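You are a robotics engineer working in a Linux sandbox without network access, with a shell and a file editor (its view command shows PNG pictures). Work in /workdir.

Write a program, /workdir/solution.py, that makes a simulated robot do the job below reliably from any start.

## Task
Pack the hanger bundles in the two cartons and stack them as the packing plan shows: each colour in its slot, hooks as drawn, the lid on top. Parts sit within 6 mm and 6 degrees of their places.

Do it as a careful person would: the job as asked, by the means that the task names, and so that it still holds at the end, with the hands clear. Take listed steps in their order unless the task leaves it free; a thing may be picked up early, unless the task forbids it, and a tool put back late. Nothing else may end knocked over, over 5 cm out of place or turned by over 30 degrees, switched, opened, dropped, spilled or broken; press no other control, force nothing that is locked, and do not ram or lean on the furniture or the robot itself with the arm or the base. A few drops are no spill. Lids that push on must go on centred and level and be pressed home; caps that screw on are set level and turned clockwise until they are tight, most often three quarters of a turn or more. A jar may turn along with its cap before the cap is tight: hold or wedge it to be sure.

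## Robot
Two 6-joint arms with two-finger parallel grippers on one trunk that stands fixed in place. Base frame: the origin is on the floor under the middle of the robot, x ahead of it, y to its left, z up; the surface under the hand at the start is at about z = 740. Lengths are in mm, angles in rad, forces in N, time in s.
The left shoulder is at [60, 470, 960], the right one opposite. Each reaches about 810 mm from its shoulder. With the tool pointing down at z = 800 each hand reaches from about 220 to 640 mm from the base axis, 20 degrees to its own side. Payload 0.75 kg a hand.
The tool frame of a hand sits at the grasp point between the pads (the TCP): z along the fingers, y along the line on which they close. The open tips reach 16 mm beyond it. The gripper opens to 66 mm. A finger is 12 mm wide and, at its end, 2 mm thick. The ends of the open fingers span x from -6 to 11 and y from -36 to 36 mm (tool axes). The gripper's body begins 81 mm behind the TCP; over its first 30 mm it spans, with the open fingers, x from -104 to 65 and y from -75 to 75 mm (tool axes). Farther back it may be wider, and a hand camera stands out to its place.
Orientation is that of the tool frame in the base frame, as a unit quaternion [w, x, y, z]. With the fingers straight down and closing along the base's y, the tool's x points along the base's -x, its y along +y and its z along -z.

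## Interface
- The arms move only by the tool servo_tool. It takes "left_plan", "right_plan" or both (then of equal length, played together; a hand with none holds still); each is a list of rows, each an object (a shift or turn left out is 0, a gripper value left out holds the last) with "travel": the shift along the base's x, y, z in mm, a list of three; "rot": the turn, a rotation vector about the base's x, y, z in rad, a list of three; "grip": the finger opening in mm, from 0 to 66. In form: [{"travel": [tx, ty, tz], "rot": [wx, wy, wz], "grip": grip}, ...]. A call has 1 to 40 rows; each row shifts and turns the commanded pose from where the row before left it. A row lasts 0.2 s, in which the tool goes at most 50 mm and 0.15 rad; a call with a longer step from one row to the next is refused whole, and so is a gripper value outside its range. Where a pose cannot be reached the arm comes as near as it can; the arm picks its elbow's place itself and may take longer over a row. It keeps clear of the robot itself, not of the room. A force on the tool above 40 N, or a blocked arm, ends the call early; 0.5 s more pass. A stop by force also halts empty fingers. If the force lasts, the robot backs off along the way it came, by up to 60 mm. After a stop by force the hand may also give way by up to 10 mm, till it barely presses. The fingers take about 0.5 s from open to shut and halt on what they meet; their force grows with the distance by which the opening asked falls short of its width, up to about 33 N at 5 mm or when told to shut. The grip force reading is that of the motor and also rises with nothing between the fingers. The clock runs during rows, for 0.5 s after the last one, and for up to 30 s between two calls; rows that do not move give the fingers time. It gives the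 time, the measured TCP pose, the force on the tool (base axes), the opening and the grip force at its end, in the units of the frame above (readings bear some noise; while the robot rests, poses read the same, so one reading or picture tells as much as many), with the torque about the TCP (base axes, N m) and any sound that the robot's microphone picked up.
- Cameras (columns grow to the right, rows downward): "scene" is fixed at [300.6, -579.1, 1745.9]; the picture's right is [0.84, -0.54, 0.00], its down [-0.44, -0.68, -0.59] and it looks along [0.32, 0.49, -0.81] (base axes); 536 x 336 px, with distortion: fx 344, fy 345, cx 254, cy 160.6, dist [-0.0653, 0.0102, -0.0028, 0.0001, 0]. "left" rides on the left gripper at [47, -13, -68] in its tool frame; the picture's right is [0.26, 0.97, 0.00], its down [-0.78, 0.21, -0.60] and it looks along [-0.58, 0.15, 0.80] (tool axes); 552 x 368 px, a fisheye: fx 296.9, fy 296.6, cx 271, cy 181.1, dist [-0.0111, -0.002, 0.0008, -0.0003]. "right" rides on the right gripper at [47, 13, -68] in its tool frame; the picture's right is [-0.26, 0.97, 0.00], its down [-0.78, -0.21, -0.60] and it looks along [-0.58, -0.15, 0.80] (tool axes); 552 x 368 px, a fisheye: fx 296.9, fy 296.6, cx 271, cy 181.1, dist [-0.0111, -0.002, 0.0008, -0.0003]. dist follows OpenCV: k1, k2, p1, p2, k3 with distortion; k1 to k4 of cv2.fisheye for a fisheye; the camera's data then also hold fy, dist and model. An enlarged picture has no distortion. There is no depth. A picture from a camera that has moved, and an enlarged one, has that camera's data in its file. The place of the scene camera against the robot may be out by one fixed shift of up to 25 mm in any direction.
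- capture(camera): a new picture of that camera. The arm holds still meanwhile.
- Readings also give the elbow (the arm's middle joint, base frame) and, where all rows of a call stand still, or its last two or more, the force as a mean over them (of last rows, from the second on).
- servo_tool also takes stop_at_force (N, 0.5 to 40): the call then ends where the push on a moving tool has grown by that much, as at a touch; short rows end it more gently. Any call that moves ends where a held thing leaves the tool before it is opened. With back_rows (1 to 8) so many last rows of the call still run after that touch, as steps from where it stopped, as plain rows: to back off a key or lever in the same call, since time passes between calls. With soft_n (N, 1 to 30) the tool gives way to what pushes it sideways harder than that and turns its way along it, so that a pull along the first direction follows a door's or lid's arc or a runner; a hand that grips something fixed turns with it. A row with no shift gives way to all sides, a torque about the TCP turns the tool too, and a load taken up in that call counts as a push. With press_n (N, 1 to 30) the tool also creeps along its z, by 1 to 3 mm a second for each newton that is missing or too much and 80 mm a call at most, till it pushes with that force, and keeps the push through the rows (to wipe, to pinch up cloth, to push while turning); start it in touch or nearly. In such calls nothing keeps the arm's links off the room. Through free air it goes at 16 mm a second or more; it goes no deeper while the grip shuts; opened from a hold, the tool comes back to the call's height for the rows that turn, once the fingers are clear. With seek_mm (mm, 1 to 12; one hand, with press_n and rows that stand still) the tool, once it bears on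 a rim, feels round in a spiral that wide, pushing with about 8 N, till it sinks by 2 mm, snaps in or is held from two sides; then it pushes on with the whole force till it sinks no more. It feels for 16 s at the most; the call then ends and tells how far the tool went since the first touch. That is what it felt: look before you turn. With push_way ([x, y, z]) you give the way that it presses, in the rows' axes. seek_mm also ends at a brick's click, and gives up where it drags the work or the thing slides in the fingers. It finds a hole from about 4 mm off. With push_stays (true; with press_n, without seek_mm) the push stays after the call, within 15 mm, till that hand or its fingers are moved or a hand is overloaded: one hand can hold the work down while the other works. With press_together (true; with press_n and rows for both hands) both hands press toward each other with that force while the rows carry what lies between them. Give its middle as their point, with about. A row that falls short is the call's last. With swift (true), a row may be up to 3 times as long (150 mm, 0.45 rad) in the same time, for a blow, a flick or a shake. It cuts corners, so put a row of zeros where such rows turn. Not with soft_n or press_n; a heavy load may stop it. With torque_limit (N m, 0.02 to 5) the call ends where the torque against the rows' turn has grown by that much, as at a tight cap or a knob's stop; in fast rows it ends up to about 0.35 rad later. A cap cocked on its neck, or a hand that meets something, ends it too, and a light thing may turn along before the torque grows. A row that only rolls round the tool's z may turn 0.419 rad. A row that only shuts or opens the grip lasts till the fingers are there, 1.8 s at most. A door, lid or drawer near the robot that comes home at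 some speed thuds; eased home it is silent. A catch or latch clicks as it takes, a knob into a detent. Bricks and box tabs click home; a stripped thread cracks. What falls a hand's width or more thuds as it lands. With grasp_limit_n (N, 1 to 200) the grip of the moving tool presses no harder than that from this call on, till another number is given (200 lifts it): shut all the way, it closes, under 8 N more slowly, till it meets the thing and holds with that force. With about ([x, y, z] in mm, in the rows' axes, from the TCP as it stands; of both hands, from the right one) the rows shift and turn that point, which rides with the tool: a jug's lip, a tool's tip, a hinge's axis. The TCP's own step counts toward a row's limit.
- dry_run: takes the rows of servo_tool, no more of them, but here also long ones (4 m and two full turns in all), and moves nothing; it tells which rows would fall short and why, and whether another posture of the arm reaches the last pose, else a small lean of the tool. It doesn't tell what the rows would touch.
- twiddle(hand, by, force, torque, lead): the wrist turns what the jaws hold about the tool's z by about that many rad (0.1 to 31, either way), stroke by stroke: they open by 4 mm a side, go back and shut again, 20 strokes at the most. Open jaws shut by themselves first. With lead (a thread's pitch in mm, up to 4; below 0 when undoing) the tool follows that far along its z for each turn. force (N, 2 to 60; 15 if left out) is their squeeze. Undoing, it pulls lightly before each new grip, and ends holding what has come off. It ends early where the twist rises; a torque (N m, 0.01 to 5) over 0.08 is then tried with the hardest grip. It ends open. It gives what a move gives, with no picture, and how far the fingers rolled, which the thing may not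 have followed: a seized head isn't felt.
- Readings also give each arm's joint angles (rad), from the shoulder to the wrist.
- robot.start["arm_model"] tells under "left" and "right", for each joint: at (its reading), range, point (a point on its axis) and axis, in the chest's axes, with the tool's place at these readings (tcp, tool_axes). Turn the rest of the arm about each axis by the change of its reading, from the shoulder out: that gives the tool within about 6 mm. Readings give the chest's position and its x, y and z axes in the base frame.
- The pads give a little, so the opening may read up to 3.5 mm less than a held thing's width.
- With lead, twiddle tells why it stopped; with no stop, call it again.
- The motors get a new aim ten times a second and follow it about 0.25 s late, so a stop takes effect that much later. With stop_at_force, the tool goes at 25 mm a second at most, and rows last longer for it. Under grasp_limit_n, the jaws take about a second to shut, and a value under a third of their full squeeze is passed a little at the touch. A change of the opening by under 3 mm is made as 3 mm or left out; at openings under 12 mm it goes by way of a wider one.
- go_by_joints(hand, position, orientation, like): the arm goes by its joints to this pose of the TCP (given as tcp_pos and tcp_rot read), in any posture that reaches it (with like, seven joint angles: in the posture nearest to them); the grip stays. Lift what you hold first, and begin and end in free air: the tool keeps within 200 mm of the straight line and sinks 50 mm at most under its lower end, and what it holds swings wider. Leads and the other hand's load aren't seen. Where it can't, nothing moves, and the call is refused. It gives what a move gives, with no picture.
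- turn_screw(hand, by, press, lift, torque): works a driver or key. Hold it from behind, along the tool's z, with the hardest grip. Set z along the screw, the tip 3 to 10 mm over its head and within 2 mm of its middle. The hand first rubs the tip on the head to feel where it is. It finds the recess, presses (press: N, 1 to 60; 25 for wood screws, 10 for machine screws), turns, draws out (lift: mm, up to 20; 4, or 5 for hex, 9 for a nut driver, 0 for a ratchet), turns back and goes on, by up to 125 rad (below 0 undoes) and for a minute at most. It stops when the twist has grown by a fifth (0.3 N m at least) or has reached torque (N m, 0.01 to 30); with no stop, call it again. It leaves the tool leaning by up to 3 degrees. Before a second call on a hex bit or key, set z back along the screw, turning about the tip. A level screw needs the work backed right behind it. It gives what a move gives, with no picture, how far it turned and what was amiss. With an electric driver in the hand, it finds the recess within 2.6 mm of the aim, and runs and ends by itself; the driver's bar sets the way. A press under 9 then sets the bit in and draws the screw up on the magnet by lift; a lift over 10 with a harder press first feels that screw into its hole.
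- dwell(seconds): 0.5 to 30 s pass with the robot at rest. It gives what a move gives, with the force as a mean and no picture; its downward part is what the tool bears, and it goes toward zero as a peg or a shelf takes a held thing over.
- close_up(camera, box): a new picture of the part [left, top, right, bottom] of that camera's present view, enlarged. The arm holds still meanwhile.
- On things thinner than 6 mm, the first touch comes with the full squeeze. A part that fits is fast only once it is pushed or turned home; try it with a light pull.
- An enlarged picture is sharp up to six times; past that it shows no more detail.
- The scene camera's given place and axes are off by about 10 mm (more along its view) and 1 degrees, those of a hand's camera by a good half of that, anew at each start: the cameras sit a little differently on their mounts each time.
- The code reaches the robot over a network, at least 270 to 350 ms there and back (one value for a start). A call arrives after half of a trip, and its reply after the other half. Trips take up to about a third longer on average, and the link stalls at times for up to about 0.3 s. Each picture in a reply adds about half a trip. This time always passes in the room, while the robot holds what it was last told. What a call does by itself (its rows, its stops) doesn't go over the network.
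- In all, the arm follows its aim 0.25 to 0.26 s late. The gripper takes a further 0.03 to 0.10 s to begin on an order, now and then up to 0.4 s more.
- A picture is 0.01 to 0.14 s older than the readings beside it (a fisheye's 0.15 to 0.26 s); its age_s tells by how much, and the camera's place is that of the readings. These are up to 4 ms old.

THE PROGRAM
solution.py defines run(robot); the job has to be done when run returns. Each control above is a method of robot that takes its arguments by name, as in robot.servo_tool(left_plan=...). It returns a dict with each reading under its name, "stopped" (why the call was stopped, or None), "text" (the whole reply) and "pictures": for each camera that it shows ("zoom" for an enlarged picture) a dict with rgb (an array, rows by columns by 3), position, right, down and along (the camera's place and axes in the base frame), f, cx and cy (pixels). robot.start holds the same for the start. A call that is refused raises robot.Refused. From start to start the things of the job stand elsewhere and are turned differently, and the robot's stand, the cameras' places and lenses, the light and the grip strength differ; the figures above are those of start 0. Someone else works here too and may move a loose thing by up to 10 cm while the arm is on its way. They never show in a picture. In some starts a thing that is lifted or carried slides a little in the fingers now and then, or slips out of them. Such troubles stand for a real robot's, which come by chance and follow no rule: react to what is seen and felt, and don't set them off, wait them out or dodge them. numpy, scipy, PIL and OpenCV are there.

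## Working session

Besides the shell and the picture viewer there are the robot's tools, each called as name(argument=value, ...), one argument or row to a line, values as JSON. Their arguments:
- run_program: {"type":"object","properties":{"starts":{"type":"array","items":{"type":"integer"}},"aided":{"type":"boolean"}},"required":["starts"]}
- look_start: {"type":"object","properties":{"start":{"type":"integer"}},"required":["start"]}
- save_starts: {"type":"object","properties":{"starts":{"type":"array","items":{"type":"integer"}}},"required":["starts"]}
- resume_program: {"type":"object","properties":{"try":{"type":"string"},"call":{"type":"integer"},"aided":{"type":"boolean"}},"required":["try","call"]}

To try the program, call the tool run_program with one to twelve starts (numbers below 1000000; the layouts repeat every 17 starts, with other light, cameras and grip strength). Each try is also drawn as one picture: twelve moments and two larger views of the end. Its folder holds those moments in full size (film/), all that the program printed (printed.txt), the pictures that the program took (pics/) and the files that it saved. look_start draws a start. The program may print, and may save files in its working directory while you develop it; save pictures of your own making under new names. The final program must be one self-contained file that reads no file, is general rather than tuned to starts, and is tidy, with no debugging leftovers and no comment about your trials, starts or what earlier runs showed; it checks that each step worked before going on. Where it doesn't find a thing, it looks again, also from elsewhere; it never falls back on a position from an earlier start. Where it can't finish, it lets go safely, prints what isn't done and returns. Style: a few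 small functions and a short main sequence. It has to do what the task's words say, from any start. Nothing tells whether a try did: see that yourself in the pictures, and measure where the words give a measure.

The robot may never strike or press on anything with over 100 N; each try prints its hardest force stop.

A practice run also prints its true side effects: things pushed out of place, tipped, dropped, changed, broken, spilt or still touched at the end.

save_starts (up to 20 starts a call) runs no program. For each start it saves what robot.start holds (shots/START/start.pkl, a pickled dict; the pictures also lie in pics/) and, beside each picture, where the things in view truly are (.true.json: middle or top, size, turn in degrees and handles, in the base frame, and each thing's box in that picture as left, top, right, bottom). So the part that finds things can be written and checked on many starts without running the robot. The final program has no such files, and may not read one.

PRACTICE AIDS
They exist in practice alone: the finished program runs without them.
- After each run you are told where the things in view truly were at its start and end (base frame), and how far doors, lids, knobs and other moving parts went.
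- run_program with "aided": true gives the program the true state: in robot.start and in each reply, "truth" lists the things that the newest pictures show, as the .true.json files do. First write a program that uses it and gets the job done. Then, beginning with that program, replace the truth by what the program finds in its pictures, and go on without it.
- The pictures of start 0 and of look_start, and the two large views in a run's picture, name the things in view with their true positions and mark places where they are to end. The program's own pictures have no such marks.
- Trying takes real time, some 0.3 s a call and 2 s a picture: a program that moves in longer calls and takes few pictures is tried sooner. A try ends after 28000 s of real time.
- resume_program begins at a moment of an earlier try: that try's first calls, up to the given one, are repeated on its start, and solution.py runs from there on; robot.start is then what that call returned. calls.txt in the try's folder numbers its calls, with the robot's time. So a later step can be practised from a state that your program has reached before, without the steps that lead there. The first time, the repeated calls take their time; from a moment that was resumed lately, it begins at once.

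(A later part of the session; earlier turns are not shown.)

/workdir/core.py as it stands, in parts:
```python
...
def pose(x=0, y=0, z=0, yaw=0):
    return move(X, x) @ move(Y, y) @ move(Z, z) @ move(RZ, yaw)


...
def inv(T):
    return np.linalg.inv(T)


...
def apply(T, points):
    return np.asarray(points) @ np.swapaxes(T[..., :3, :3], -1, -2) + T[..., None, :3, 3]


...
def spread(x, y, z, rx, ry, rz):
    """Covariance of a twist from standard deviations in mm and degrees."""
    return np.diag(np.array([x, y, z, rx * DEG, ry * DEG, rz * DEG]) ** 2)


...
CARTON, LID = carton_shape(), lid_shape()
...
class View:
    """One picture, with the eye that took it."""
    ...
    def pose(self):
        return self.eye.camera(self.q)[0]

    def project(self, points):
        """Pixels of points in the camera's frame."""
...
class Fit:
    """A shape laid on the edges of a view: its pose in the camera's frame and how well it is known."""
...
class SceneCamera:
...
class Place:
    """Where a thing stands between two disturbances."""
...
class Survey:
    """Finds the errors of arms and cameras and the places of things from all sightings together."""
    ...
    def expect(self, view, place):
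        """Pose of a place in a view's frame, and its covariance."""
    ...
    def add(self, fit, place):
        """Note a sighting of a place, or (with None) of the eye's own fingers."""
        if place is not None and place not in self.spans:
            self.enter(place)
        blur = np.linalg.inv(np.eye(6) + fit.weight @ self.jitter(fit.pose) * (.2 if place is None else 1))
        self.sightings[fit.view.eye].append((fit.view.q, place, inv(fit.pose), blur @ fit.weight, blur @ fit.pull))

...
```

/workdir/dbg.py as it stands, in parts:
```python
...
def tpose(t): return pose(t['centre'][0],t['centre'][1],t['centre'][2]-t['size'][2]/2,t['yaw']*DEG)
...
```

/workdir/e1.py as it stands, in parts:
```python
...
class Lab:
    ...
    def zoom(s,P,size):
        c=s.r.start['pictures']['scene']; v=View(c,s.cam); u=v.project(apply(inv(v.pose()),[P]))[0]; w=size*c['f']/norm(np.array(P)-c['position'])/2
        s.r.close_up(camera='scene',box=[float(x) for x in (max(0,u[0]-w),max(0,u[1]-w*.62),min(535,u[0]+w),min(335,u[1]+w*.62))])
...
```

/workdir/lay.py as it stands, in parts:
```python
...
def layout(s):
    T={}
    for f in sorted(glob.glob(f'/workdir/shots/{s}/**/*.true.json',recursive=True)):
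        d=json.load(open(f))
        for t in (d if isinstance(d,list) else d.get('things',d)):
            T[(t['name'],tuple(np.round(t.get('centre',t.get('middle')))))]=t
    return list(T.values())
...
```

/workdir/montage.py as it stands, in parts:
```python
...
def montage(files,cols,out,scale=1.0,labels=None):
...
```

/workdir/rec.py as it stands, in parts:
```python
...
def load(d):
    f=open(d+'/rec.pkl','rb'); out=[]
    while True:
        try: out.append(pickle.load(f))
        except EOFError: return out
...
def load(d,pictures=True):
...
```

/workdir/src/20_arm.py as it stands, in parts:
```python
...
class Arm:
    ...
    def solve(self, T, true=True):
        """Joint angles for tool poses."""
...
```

```bash
cd /workdir && cat e1.py rec.py dbg.py build.py lay.py && python3 lay.py
```

```text
import sys; sys.path.insert(0,'/workdir')
from rec import Recorder
from dbg import xyz,tpose,tw
import pickle
DOWN=np.diag([-1.,1,-1,1])
def hand(x,y,z,head,tilt=0,roll=0): return pose(x,y,z,head*DEG)@move(RY,-tilt*DEG)@move(RX,roll*DEG)@DOWN
def grasp(x,y,z,head,tilt,depth): return hand(x,y,z,head,tilt)@pose(-3.4,0,depth-16)
def up(T,z): return pose(z=z)@T
class Lab:
    def __init__(s,robot):
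        s.r=Recorder(robot); s.arms={h:Arm(s.r,h) for h in ('left','right')}; s.cam=SceneCamera(robot.start['pictures']['scene']); s.S=Survey(list(s.arms.values())+[s.cam])
        s.B={}
        for n in ('yellow','green','lid'): s.pin(n)
    def truth(s,n): return [t for t in s.r.last['truth'] if n in t['name']]
    def pin(s,n):
        t=s.truth(n)
        if t: s.B[n]=(Place(tpose(t[0]),spread(.7,.7,.4,.05,.05,.4)),LID if n=='lid' else CARTON)
    def look(s,a):
        v=View(s.r.capture(camera=a.name)['pictures'][a.name],a)
        if a.width>40: sight_fingers(s.S,v); s.S.solve()
        v.cover_fingers(); o=''
        for n,(p,sh) in s.B.items():
            Z,cov=s.S.expect(v,p); f=Fit(v,sh,Z,cov,[(inv(v.pose())@p2.pose(),s2.boxes) for p2,s2 in s.B.values() if p2 is not p])
            if f.share>.6 and f.count>50: s.S.add(f,p); s.S.solve(); o+=f' {n}:{f.share:.2f}'
        s.r.note('view',a.name,v.pose(),a.tool(),a.mount(),a.width); print(s.r.n,'look',o); return v
    def to(s,a,T,**k):
        q=a.solve(T)
        if not within_reach(q): print('unreachable',np.degrees(q).round()); return
        a.follow([q],**k)
    def survey(s,a,P):
        for r,ang,z,head,tilt,roll in ((300,0,1080,0,0,0),(330,30,1050,50,10,15),(380,50,1040,-10,-10,-10),(380,10,1050,70,0,-20),(420,40,1030,40,20,0),(330,20,1060,-40,-5,10)):
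            g=-a.side; s.to(a,hand(60+r*np.cos(ang*DEG),g*(-470+r*np.sin(ang*DEG)),z,g*head,tilt,g*roll),rest=1); s.look(a)
    def zoom(s,P,size):
        c=s.r.start['pictures']['scene']; v=View(c,s.cam); u=v.project(apply(inv(v.pose()),[P]))[0]; w=size*c['f']/norm(np.array(P)-c['position'])/2
        s.r.close_up(camera='scene',box=[float(x) for x in (max(0,u[0]-w),max(0,u[1]-w*.62),min(535,u[0]+w),min(335,u[1]+w*.62))])
    def say(s,a,tag,n=None,near=None):
        r=s.r.last; o=f"{s.r.n} {tag} tool {xyz(a.tool()@DOWN).round(1)} w {a.width}"
        if n:
            t=s.truth(n)
            if near is not None: t=[min(t,key=lambda t:norm(np.array(t['centre'])-near))]
            o+=' '+str([(k['centre'],k['yaw'],k['tilt'],k['foot_top_z']) for k in t])
        print(o, r.get(a.name+'_grasp_force'),r.get(a.name+'_force'))
    def take(s,a,G,w,back=40,**k):
        s.to(a,up(pose(-40,0)@G,90),grip=w); a.go(G@move(Z,-back)); a.settle(G@move(Z,-back)); s.look(a); a.go(G,15); a.settle(G); a.grip(0,**k)
def bundles(L,a):
    b=sorted([t for t in L.truth('bundle') if t['centre'][1]<0],key=lambda t:t['centre'][0]); c=b[0]['centre']
    for x,z,tilt in ((190,960,10),(150,950,25)):
        L.to(a,hand(x,c[1],z,0,tilt),rest=2); L.look(a); L.r.close_up(camera='right',box=[130,0,420,230])
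    for head,dy in ((90,-120),(-90,120)):
        L.to(a,hand(400,c[1]+dy,960,head*.8,0),rest=2); L.look(a)
    for t,tilt,depth in ((b[0],0,11),(b[1],35,11)):
        B=tpose(t); n=t['name']; c=np.array(t['centre']); G=B@hand(0,0,107,180,tilt)@pose(-3.4,0,-20+depth-16)
        L.to(a,up(G,90),grip=27); a.go(up(G,40)); a.settle(up(G,40)); L.look(a); a.go(G,15); a.settle(G); L.look(a); L.say(a,'at',n,c)
        a.grip(0); L.say(a,'shut',n,c); L.look(a); a.go(up(G,70)); L.say(a,'lift70',n,c); a.go(up(G,150)); L.say(a,'lift',n,c); L.look(a); L.zoom(c+[0,0,150],400)
        H=pose(330,-90,960,-np.pi/2)@inv(B)@G if tilt==0 else pose(400,-90,920,-np.pi/2)@inv(B)@G
        L.to(a,H,rest=1); c2=(a.tool()@inv(G)@B)[:3,3]+[0,0,63]; L.say(a,f'held {c2.round(1)}',n,c2); L.look(a); L.zoom(c2,330)
        l=L.arms['left']; L.to(l,hand(250,150,1050,-60,25),rest=1); L.look(l); L.to(l,hand(300,400,1100,0,0))
        L.to(a,up(G,150)); a.go(up(G,60)); a.settle(up(G,60)); L.say(a,'over',n,c); a.go(up(G,22),15); L.say(a,'in',n,c); a.grip(27); a.go(up(G,80)); L.say(a,'dropped',n,c); L.look(a)
def carry(L,a,n,g,goal,lift=40,z=0):
    B=L.B[n][0].pose(); G=B@g
    L.take(a,G,30); L.say(a,'shut',n); del L.B[n]; L.look(a); a.go(up(G,lift),15,rest=2); L.say(a,'lift',n); L.look(a); L.zoom(B[:3,3]+[0,0,110],500)
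    if goal is None: return G
    a.go(up(goal@g,lift),25,rest=2); L.say(a,'moved',n); L.look(a); L.zoom(goal[:3,3]+[0,0,110],500); a.go(goal@g,10); L.say(a,'down',n); a.grip(30); a.go(goal@g@move(Z,-60)); L.say(a,'off',n); L.pin(n); L.look(a)
def run(robot):
    L=Lab(robot); x=L.truth('yellow')[0]['centre'][0]; R,Lf=L.arms['right'],L.arms['left']
    L.to(Lf,hand(280,520,1100,0,0)); 
    if x==517:
        L.to(R,hand(280,-520,1100,0,0)); L.survey(Lf,None); L.to(Lf,hand(280,520,1100,0,0)); L.survey(R,None); bundles(L,R)
    if x==460:
        L.survey(R,None); carry(L,R,'yellow',grasp(0,90,152,180,0,35),pose(400,15,740,95*DEG))
        carry(L,R,'yellow',grasp(-137.5,0,152,-90,0,35),pose(380,30,740,80*DEG))
    if x==410:
        L.survey(R,None); Y=L.B['yellow'][0].pose()@pose(yaw=np.pi); g=grasp(0,90,152,0,0,35); B=L.B['green'][0].pose(); G=carry(L,R,'green',g,None,60)
        R.go(up(pose(-20,0)@G,100)); R.go(up(pose(-40,0)@G,150)); R.go(up(pose(-100,10)@G,190)); L.say(R,'high','green'); R.go(up(Y@g,190)); L.say(R,'over','green'); L.look(R); L.zoom(Y[:3,3]+[0,0,170],500)
        R.settle(up(Y@g,175)); L.say(R,'over','green'); R.go(up(Y@g,146),8); L.say(R,'down','green'); R.grip(30); R.go(up(Y@g,146)@move(Z,-60)); L.say(R,'off','carton'); L.look(R); L.zoom(Y[:3,3]+[0,0,170],500)
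    if x==456:
        L.to(R,hand(280,-520,1100,0,0)); L.survey(Lf,None); B=L.B['lid'][0].pose(); Y=L.B['yellow'][0].pose()
        for head in (-60,0,40): L.to(Lf,hand(520,330,960,head,0),rest=1); L.look(Lf)
        g=grasp(0,0,50,0,35,16); G=B@g; L.take(Lf,G,40); L.say(Lf,'shut','lid'); del L.B['lid']; L.look(Lf); Lf.go(up(G,60),15); Lf.go(up(pose(-40,0)@G,160),15); Lf.go(up(pose(-90,0)@G,200),15); L.say(Lf,'lift','lid'); L.look(Lf); L.zoom(B[:3,3]+[0,0,200],450)
        E=Y@pose(0,0,135,np.pi)@g; Lf.go(up(E,50)); Lf.settle(up(E,50)); L.say(Lf,'over','lid'); L.look(Lf); L.zoom(Y[:3,3]+[0,0,170],450); Lf.go(E,8); L.say(Lf,'down','lid'); Lf.grip(40); Lf.go(up(E,70)); L.say(Lf,'off','carton'); L.look(Lf); L.zoom(Y[:3,3]+[0,0,170],450)
"""dev only: record / replay the robot"""
import pickle,copy,glob,numpy as np,cv2,time
def strip(r):
    r=dict(r); r['pictures']={k:{a:b for a,b in v.items() if a!='rgb'} for k,v in r.get('pictures',{}).items()}; r.pop('text',None); return r
class Recorder:
    def __init__(s,robot):
        s.r=robot; s.start=robot.start; s.Refused=robot.Refused; s.f=open('rec.pkl','wb'); s.n=0; s.last=robot.start; s.put('start',{},robot.start)
    def put(s,name,kw,r):
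        x=strip(r)
        if r.get('stopped') or 'sound' in r.get('text','').lower() or 'heard' in r.get('text','').lower(): x['text']=r.get('text')
        pickle.dump((s.n,name,kw,x),s.f); s.f.flush()
    def note(s,*a): pickle.dump((s.n,'note',a,None),s.f); s.f.flush()
    def __getattr__(s,name):
        def call(**kw):
            s.n+=1
            r=getattr(s.r,name)(**kw); s.put(name,kw,r); s.last=r; return r
        return call
def load(d):
    f=open(d+'/rec.pkl','rb'); out=[]
    while True:
        try: out.append(pickle.load(f))
        except EOFError: return out
def fill(d,n,r):
    r=dict(r); r['pictures']={k:dict(v,rgb=cv2.imread(f'{d}/pics/{n:03d}_{k}.png')[...,::-1].copy()) for k,v in r['pictures'].items()}; return r
def load(d,pictures=True):
    f=open(d+'/rec.pkl','rb'); out=[]
    while True:
        try: out.append(pickle.load(f))
        except Exception: break
    files=[p for p in sorted(glob.glob(d+'/pics/*.png'),key=lambda p:int(p.split('/')[-1].split('_')[0])) if '/000_' not in p]
    for n,name,kw,r in out:
        for k,v in (r or {}).get('pictures',{}).items():
            v['file']=f'{d}/pics/000_{k}.png' if name=='start' else files.pop(0)
            assert v['file'].endswith(k+'.png'),(v['file'],k)
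    return out
def pic(v): return dict(v,rgb=cv2.imread(v['file'])[...,::-1].copy())
from core import *
import pickle,time,os
from montage import montage
np.set_printoptions(precision=2,suppress=True,linewidth=190)
def tw(v): return np.r_[v[:3],v[3:]/DEG]
def draw(view,fits,k=1,mask=False):
    im=cv2.resize(view.picture['rgb'][...,::-1],None,fx=k,fy=k,interpolation=cv2.INTER_CUBIC)
    if mask:
        cs,_=cv2.findContours(cv2.resize(view.covered,None,fx=k,fy=k),cv2.RETR_LIST,cv2.CHAIN_APPROX_SIMPLE); cv2.drawContours(im,cs,-1,(255,0,255),1)
    for f in fits:
        if len(f.edges)==0: continue
        u,n,_=trace(view,f.edges,f.pose); d=nearest_steps(view,f.edges,u,n,2)
        for p,e in zip(u,d): cv2.circle(im,tuple(np.round((p+.5)*k-.5).astype(int)),1,(0,255,0) if abs(e)<.9 else (0,0,255),-1)
    return im
def tpose(t): return pose(t['centre'][0],t['centre'][1],t['centre'][2]-t['size'][2]/2,t['yaw']*DEG)
def xyz(T): return np.r_[T[:3,3],Rotation.from_matrix(T[:3,:3]).as_euler('ZYX',degrees=True)]
import rec
def calibrated(d,verbose=False):
    """aided recording -> survey, list of (n, view, truth)"""
    L=rec.load(d)
    class R: start=L[0][3]
    arms={h:Arm(R,h) for h in ('left','right')}; cam=SceneCamera(R.start['pictures']['scene']); S=Survey(list(arms.values())+[cam]); last=R.start; B={}; out=[]
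    for n,name,kw,r in L:
        if name=='servo_tool': last=r
        if name not in ('capture','close_up'): continue
        h=kw['camera']; a=arms.get(h,cam)
        if h in arms: a.read(last)
        v=View(rec.pic(list(r['pictures'].values())[0]),a); v.width=getattr(a,'width',0); v.n=n; v.truth=r['truth']; out.append(v)
        if h in arms:
            if a.width>40 and name=='capture': sight_fingers(S,v); S.solve()
            v.cover_fingers()
        now=[]
        for t in r['truth']:
            if 'carton' in t['name'] and t['tilt']==0 and t['foot_top_z'][0] in (740,884,870):
                k=(t['name'],*t['centre'],t['yaw']); B.setdefault(k,(Place(tpose(t),spread(.4,.4,.2,.02,.02,.3)),LID if 'lid' in t['name'] else CARTON)); now.append(B[k])
        for pl,sh in now:
            Z,cov=S.expect(v,pl); f=Fit(v,sh,Z,cov,[(inv(v.pose())@p2.pose(),s2.boxes) for p2,s2 in now if p2 is not pl])
            if f.share>.6 and f.count>50: S.add(f,pl); S.solve()
    return S,out
def rectify(v,T,us,vs,ax=(0,2),level=0,gain=1):
    P=np.full((len(vs),len(us),3),float(level)); P[...,ax[0]]=us[None]; P[...,ax[1]]=vs[:,None]
    u=v.project(apply(inv(v.pose())@T,P)).astype(np.float32); im=cv2.remap(v.picture['rgb'][...,::-1],u,None,cv2.INTER_CUBIC); im=np.clip(im*float(gain),0,255).astype(np.uint8)
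    for g in range(-200,201,20):
        for arr,vert in ((us,1),(vs,0)):
            i=int(np.argmin(abs(arr-g)))
            if abs(arr[i]-g)<.3:
                sl=(slice(None,None,3),i) if vert else (i,slice(None,None,3)); im[sl]=(0,255,0) if g else (0,0,255)
                cv2.putText(im,str(g),(i+2,10) if vert else (0,i-2),0,.4,(0,255,255))
    return im
import sys,glob
parts=sorted(glob.glob('/workdir/src/[0-9]*.py'))
s=''.join(open(p).read() for p in parts)
open('/workdir/core.py','w').write(s)
for t in sys.argv[1:]: s+='\n\n'+open(t).read()
open('/workdir/solution.py','w').write(s)
import json,glob,numpy as np
def layout(s):
    T={}
    for f in sorted(glob.glob(f'/workdir/shots/{s}/**/*.true.json',recursive=True)):
        d=json.load(open(f))
        for t in (d if isinstance(d,list) else d.get('things',d)):
            T[(t['name'],tuple(np.round(t.get('centre',t.get('middle')))))]=t
    return list(T.values())
if __name__=='__main__':
    print(open(sorted(glob.glob('/workdir/shots/0/**/*.true.json',recursive=True))[0]).read()[:700])
    for s in range(17):
        L=layout(s); o=f'{s:2d} '
        for n in ('yellow','green','lid'):
            t=[t for t in L if n in t['name']]
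            o+=f"{n[0]}:"+(f"({t[0]['centre'][0]:4.0f},{t[0]['centre'][1]:5.0f},{t[0]['yaw']:5.0f}) " if t else '?')
        for sg in (1,-1):
            b=sorted([t for t in L if 'bundle' in t['name'] and t['centre'][1]*sg>0],key=lambda t:t['centre'][0])
            o+=f" | {'L' if sg>0 else 'R'} ({b[0]['centre'][0]:.0f},{b[0]['centre'][1]:.0f})-({b[-1]['centre'][0]:.0f},{b[-1]['centre'][1]:.0f}) y{b[0]['yaw']:.0f}"
        print(o)
{"time_s": 0.0, "things": [{"name": "yellow banded carton", "centre": [590.0, 69.0, 816.0], "size": [278.0, 184.0, 152.0], "yaw": -27.0, "tilt": 0, "foot_top_z": [740.0, 892.0], "box": [-6, 0, 175, 147]}, {"name": "green banded carton", "centre": [795.0, -288.0, 816.0], "size": [278.0, 184.0, 152.0], "yaw": 55.0, "tilt": 0, "foot_top_z": [740.0, 892.0], "box": [-60, 95, -5, 158]}, {"name": "carton lid", "centre": [690.0, 390.0, 765.0], "size": [290.0, 196.0, 50.0], "yaw": -90.0, "tilt": 0, "foot_top_z": [740.0, 790.0], "box": [165, 132, 336, 243]}, {"name": "gold hanger bundle", "centre": [427.0, -243.0, 808.0], "size": [260.0, 17.0, 127.0], "yaw": -86.0, "tilt": 0, "foot_top_z": [744.0, 871
 0 y:( 590,   69,  -27) g:( 795, -288,   55) l:( 690,  390,  -90)  | L (358,423)-(530,392) y-100 | R (370,-247)-(543,-234) y-86
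 1 y:( 410,  -49,    1) g:( 675, -346,   66) l:( 646,  253,  -95)  | L (306,238)-(479,223) y-95 | R (294,-349)-(468,-352) y-91
 2 y:( 460,   22,  168) g:( 752, -280,  154) l:( 589,  387,  -91)  | L (253,388)-(426,414) y-82 | R (293,-293)-(467,-294) y-90
 3 y:( 456,   11, -171) g:( 616, -340, -103) l:( 604,  307,  -96)  | L (261,337)-(432,306) y-100 | R (262,-326)-(436,-310) y-85
 4 y:( 584,  103,   -2) g:( 753, -178,  -77) l:( 703,  407,  -82)  | L (359,374)-(533,361) y-94 | R (373,-258)-(545,-238) y-83
 5 y:( 484,  -94,  -21) g:( 687, -405,  172) l:( 586,  222,  -87)  | L (269,203)-(443,205) y-89 | R (311,-381)-(485,-379) y-89
 6 y:( 537,  116,  -14) g:( 755, -236,  -59) l:( 705,  433,  -91)  | L (370,422)-(543,400) y-97 | R (351,-189)-(524,-208) y-96
 7 y:( 660, -105,   11) g:( 688, -475, -145) l:( 597,  217,  -91)  | L (262,148)-(434,177) y-80 | R (258,-269)-(431,-286) y-96
 8 y:( 412,  -53,  -73) g:( 756, -164,  -84) l:( 599,  335,  -79)  | L (249,308)-(422,288) y-96 | R (305,-380)-(477,-404) y-98
 9 y:( 572,  -22, -165) g:( 705, -400,  -81) l:( 694,  310,  -91)  | L (361,281)-(534,264) y-96 | R (364,-296)-(538,-303) y-92
10 y:( 601,  156, -177) g:( 650, -288, -113) l:( 574,  460,  -89)  | L (259,418)-(433,416) y-91 | R (281,-169)-(453,-193) y-98
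11 y:( 497,   29,  169) g:( 777, -282,  -97) l:( 632,  383,  -90)  | L (312,350)-(486,359) y-87 | R (289,-347)-(463,-345) y-89
12 y:( 566,  101,   80) g:( 668, -238,  -60) l:( 606,  447,  -84)  | L (270,397)-(443,416) y-84 | R (288,-225)-(461,-250) y-98
13 y:( 583,  -12, -174) g:( 780, -329,   30) l:( 641,  287,  -90)  | L (324,301)-(498,295) y-92 | R (353,-341)-(526,-323) y-84
14 y:( 517,   49,   -5) g:( 706, -291,  129) l:( 648,  386,  -88)  | L (317,414)-(489,394) y-97 | R (312,-295)-(486,-308) y-94
15 y:( 424,  -28,  -36) g:( 626, -378,  -92) l:( 597,  305,  -91)  | L (264,285)-(435,315) y-80 | R (249,-337)-(423,-336) y-90
16 y:( 517,   75,    5) g:( 775, -243,  -88) l:( 640,  412,  -88)  | L (295,471)-(468,465) y-92 | R (333,-242)-(507,-237) y-88
```

```bash
cd /workdir; ls start0/pics shots/7 shots/7/* runs; cat start0/pics/000_scene.json; python3 -c "
import pickle
s=pickle.load(open('shots/0/start.pkl','rb')); print(s.keys()); print(s['text'][:3000] if 'text' in s else '')"
```

```text
shots/7/start.pkl

runs:
002_start1
003_start6
004_start6
005_start6
006_start6
007_start14
007_start2
008_start14
009_start1
009_start11
009_start14
009_start2
009_start3
009_start6
010_start1
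010_start14
010_start2
010_start3

shots/7:
pics
start.pkl

shots/7/pics:
000_left.json
000_left.png
000_left.true.json
000_right.json
000_right.png
000_right.true.json
000_scene.json
000_scene.png
000_scene.true.json

start0/pics:
000_left.json
000_left.png
000_right.json
000_right.png
000_scene.json
000_scene.png
{"position": [300.6, -579.1, 1745.9], "right": [0.8411, -0.5409, 0.0], "down": [-0.438, -0.6812, -0.5866], "along": [0.3173, 0.4934, -0.8098], "f": 344.0, "cx": 254.0, "cy": 160.6, "fy": 345.0, "dist": [-0.0653, 0.0102, -0.0028, 0.0001, 0], "model": "radial", "age_s": 0.018}dict_keys(['stopped', 'text', 'clock', 'left_tcp_pos', 'left_tcp_rot', 'left_force', 'left_torque', 'left_width', 'left_grasp_force', 'left_joint angles', 'left_elbow', 'right_tcp_pos', 'right_tcp_rot', 'right_force', 'right_torque', 'right_width', 'right_grasp_force', 'right_joint angles', 'right_elbow', 'chest position', 'chest axes', 'pictures', 'arm_model'])
clock: 0.0
left_tcp_pos: [361.3, 320.5, 1111.3]
left_tcp_rot: [-0.004, 0.0, 1.0, 0.003]
left_force: [0.3, -0.4, 0.4]
left_torque: [0.01, 0.0, 0.02]
left_width: 65.9
left_grasp_force: 0.0
left_joint angles: [0.461, -0.058, 0.0, 1.466, 0.0, 1.744, 0.461]
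left_elbow: [98.0, 450.8, 1263.0]
right_tcp_pos: [349.4, -56.0, 989.2]
right_tcp_rot: [-0.003, -0.001, 1.0, -0.006]
right_force: [0.1, 0.4, -0.8]
right_torque: [-0.03, 0.02, -0.02]
right_width: 65.9
right_grasp_force: 0.1
right_joint angles: [0.962, 0.553, 0.0, 1.002, 0.0, 1.602, 0.958]
right_elbow: [179.0, -299.0, 1183.9]
chest position: [0.1, 0.2, 960.0]
chest axes: [[1.0, 0.0, 0.0], [0.0, 1.0, 0.0], [0.0, 0.0, 1.0]]
```

View /workdir/start0/pics/000_scene.png

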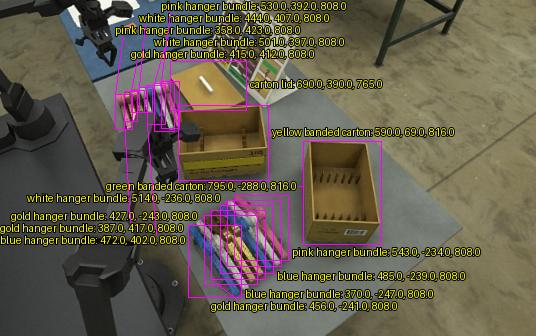

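```bash
cd /workdir && ls v | head -100; ls runs/003_start6/pics runs/004_start6/pics runs/002_start1/pics | head -80
```

```text
a.png
b.png
c.png
runs/002_start1/pics:
000_left.json
000_left.png
000_right.json
000_right.png
000_scene.json
000_scene.png

runs/003_start6/pics:
000_left.json
000_left.png
000_right.json
000_right.png
000_scene.json
000_scene.png
001_zoom.json
001_zoom.png
002_zoom.json
002_zoom.png
003_zoom.json
003_zoom.png
004_zoom.json
004_zoom.png
005_zoom.json
005_zoom.png
006_zoom.json
006_zoom.png
007_zoom.json
007_zoom.png
008_zoom.json
008_zoom.png
009_zoom.json
009_zoom.png

runs/004_start6/pics:
000_left.json
000_left.png
000_right.json
000_right.png
000_scene.json
000_scene.png
012_left.json
012_left.png
```

```bash
cd /workdir && cat montage.py; python3 -c "
import cv2,glob,numpy as np
fs=sorted(glob.glob('runs/003_start6/pics/*zoom.png'))
ims=[cv2.resize(cv2.imread(f),(480,320)) for f in fs]
cv2.imwrite('v/a.png',np.vstack([np.hstack(ims[i:i+3]) for i in (0,3,6)]))
"
```

```text
import sys,cv2,numpy as np
def montage(files,cols,out,scale=1.0,labels=None):
    ims=[cv2.imread(f) if isinstance(f,str) else f for f in files]
    h=max(i.shape[0] for i in ims); w=max(i.shape[1] for i in ims)
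    rows=(len(ims)+cols-1)//cols
    M=np.zeros((rows*h,cols*w,3),np.uint8)
    for k,i in enumerate(ims):
        i=i.copy()
        if labels: cv2.putText(i,str(labels[k]),(3,14),cv2.FONT_HERSHEY_SIMPLEX,0.5,(0,255,0),1)
        M[k//cols*h:k//cols*h+i.shape[0],k%cols*w:k%cols*w+i.shape[1]]=i
    if scale!=1: M=cv2.resize(M,None,fx=scale,fy=scale,interpolation=cv2.INTER_CUBIC if scale>1 else cv2.INTER_AREA)
    cv2.imwrite(out,M)
if __name__=='__main__':
    montage(sys.argv[4:],int(sys.argv[2]),sys.argv[1],float(sys.argv[3]),labels=[f.split('/')[-1] for f in sys.argv[4:]])
```

View /workdir/v/a.png

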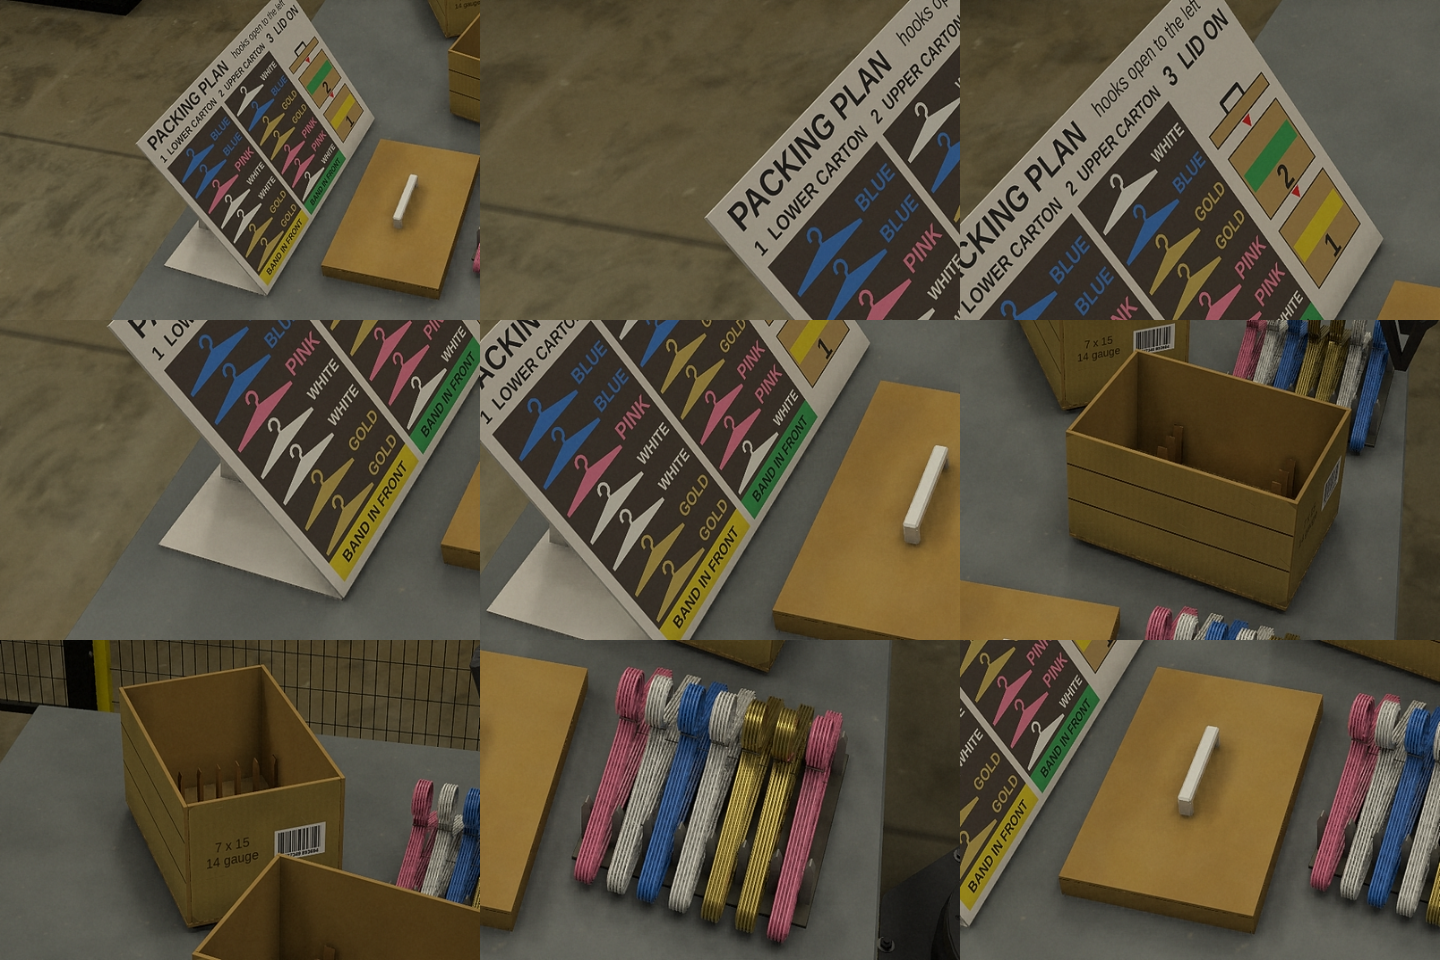

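```bash
cd /workdir
python3 -c "
import rec,cv2
from montage import montage
L=rec.load('runs/010_start14')
P=[(n,list(r['pictures'].values())[0]['file']) for n,name,kw,r in L if name in('capture','close_up')]
print([(n,f.split('/')[-1]) for n,f in P])
sel=[P[i] for i in (12,13,16,18,19,20,22,27,29)]
montage([cv2.resize(cv2.imread(f),(552,368)) for n,f in sel],3,'v/a.png',labels=[n for n,f in sel])
"
```

```text
[(4, '005_left.png'), (6, '008_left.png'), (8, '010_left.png'), (10, '013_left.png'), (12, '015_left.png'), (14, '018_left.png'), (17, '022_right.png'), (19, '024_right.png'), (21, '027_right.png'), (23, '029_right.png'), (25, '032_right.png'), (27, '034_right.png'), (29, '037_right.png'), (30, '038_zoom.png'), (32, '040_right.png'), (33, '041_zoom.png'), (35, '044_right.png'), (37, '047_right.png'), (41, '052_right.png'), (43, '054_right.png'), (45, '057_right.png'), (48, '061_right.png'), (49, '062_zoom.png'), (51, '064_right.png'), (52, '065_zoom.png'), (54, '068_left.png'), (63, '079_right.png'), (66, '083_right.png'), (68, '085_right.png'), (70, '088_right.png'), (73, '091_right.png'), (74, '092_zoom.png'), (76, '095_right.png'), (77, '096_zoom.png'), (79, '098_left.png'), (90, '111_right.png')]
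```

View /workdir/v/a.png

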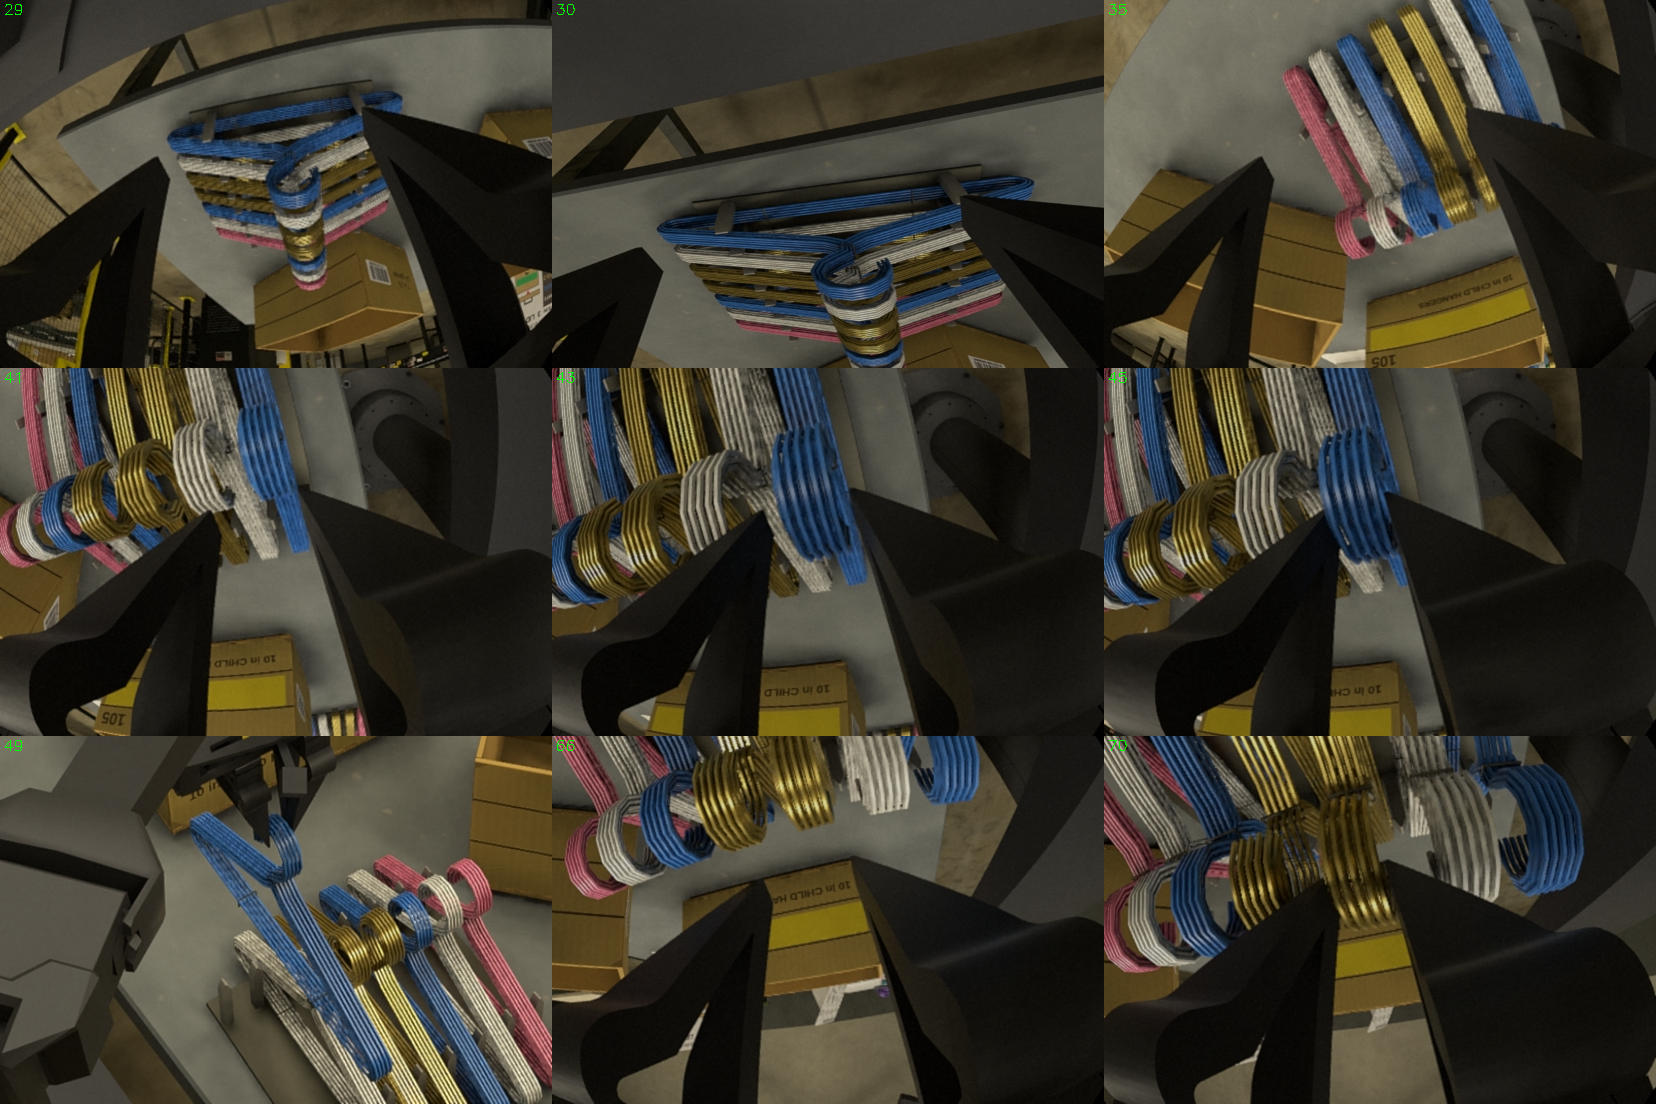

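```bash
cd /workdir && cat > t11.py <<'E'
from dbg import *
from lay import layout
ims=[]
for s in range(17):
    st=pickle.load(open(f'shots/{s}/start.pkl','rb')); c=st['pictures']['scene']; cam=SceneCamera(c); S=Survey([cam]); v=View(c,cam)
    for t in layout(s):
        if 'carton' in t['name']:
            pl=Place(tpose(t),spread(.4,.4,.2,.02,.02,.3)); Z,cov=S.expect(v,pl); f=Fit(v,LID if 'lid' in t['name'] else CARTON,Z,cov)
            if f.share>.5: S.add(f,pl); S.solve()
    xs=np.arange(1250,100,-3.); ys=np.arange(850,-800,-3.)
    P=np.stack(np.broadcast_arrays(xs[:,None],ys[None],740.),-1)
    u=v.project(apply(inv(v.pose()),P)).astype(np.float32); im=cv2.remap(c['rgb'][...,::-1],u,None,cv2.INTER_CUBIC); im=np.clip(im*1.3,0,255).astype(np.uint8)
    px=lambda p:np.c_[(850-p[:,1])/3,(1250-p[:,0])/3].round().astype(np.int32)
    for t in layout(s):
        a,b=t['size'][0]/2,t['size'][1]/2; cv2.polylines(im,[px(apply(tpose(t),[(a,b,0),(-a,b,0),(-a,-b,0),(a,-b,0)]))],True,(0,255,0),1)
    for x in range(200,1201,100): cv2.putText(im,str(x),(0,int((1250-x)/3)),0,.35,(0,255,255)); im[int((1250-x)/3),::6]=(0,255,255)
    for y in range(-700,801,100): im[::6,int((850-y)/3)]=(0,255,255) if y else (0,0,255)
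    ims.append(im)
montage(ims[:9],3,'v/a.png',labels=range(9)); montage(ims[9:],3,'v/b.png',labels=range(9,17))
E
python3 t11.py
```

```text
(no output)
```

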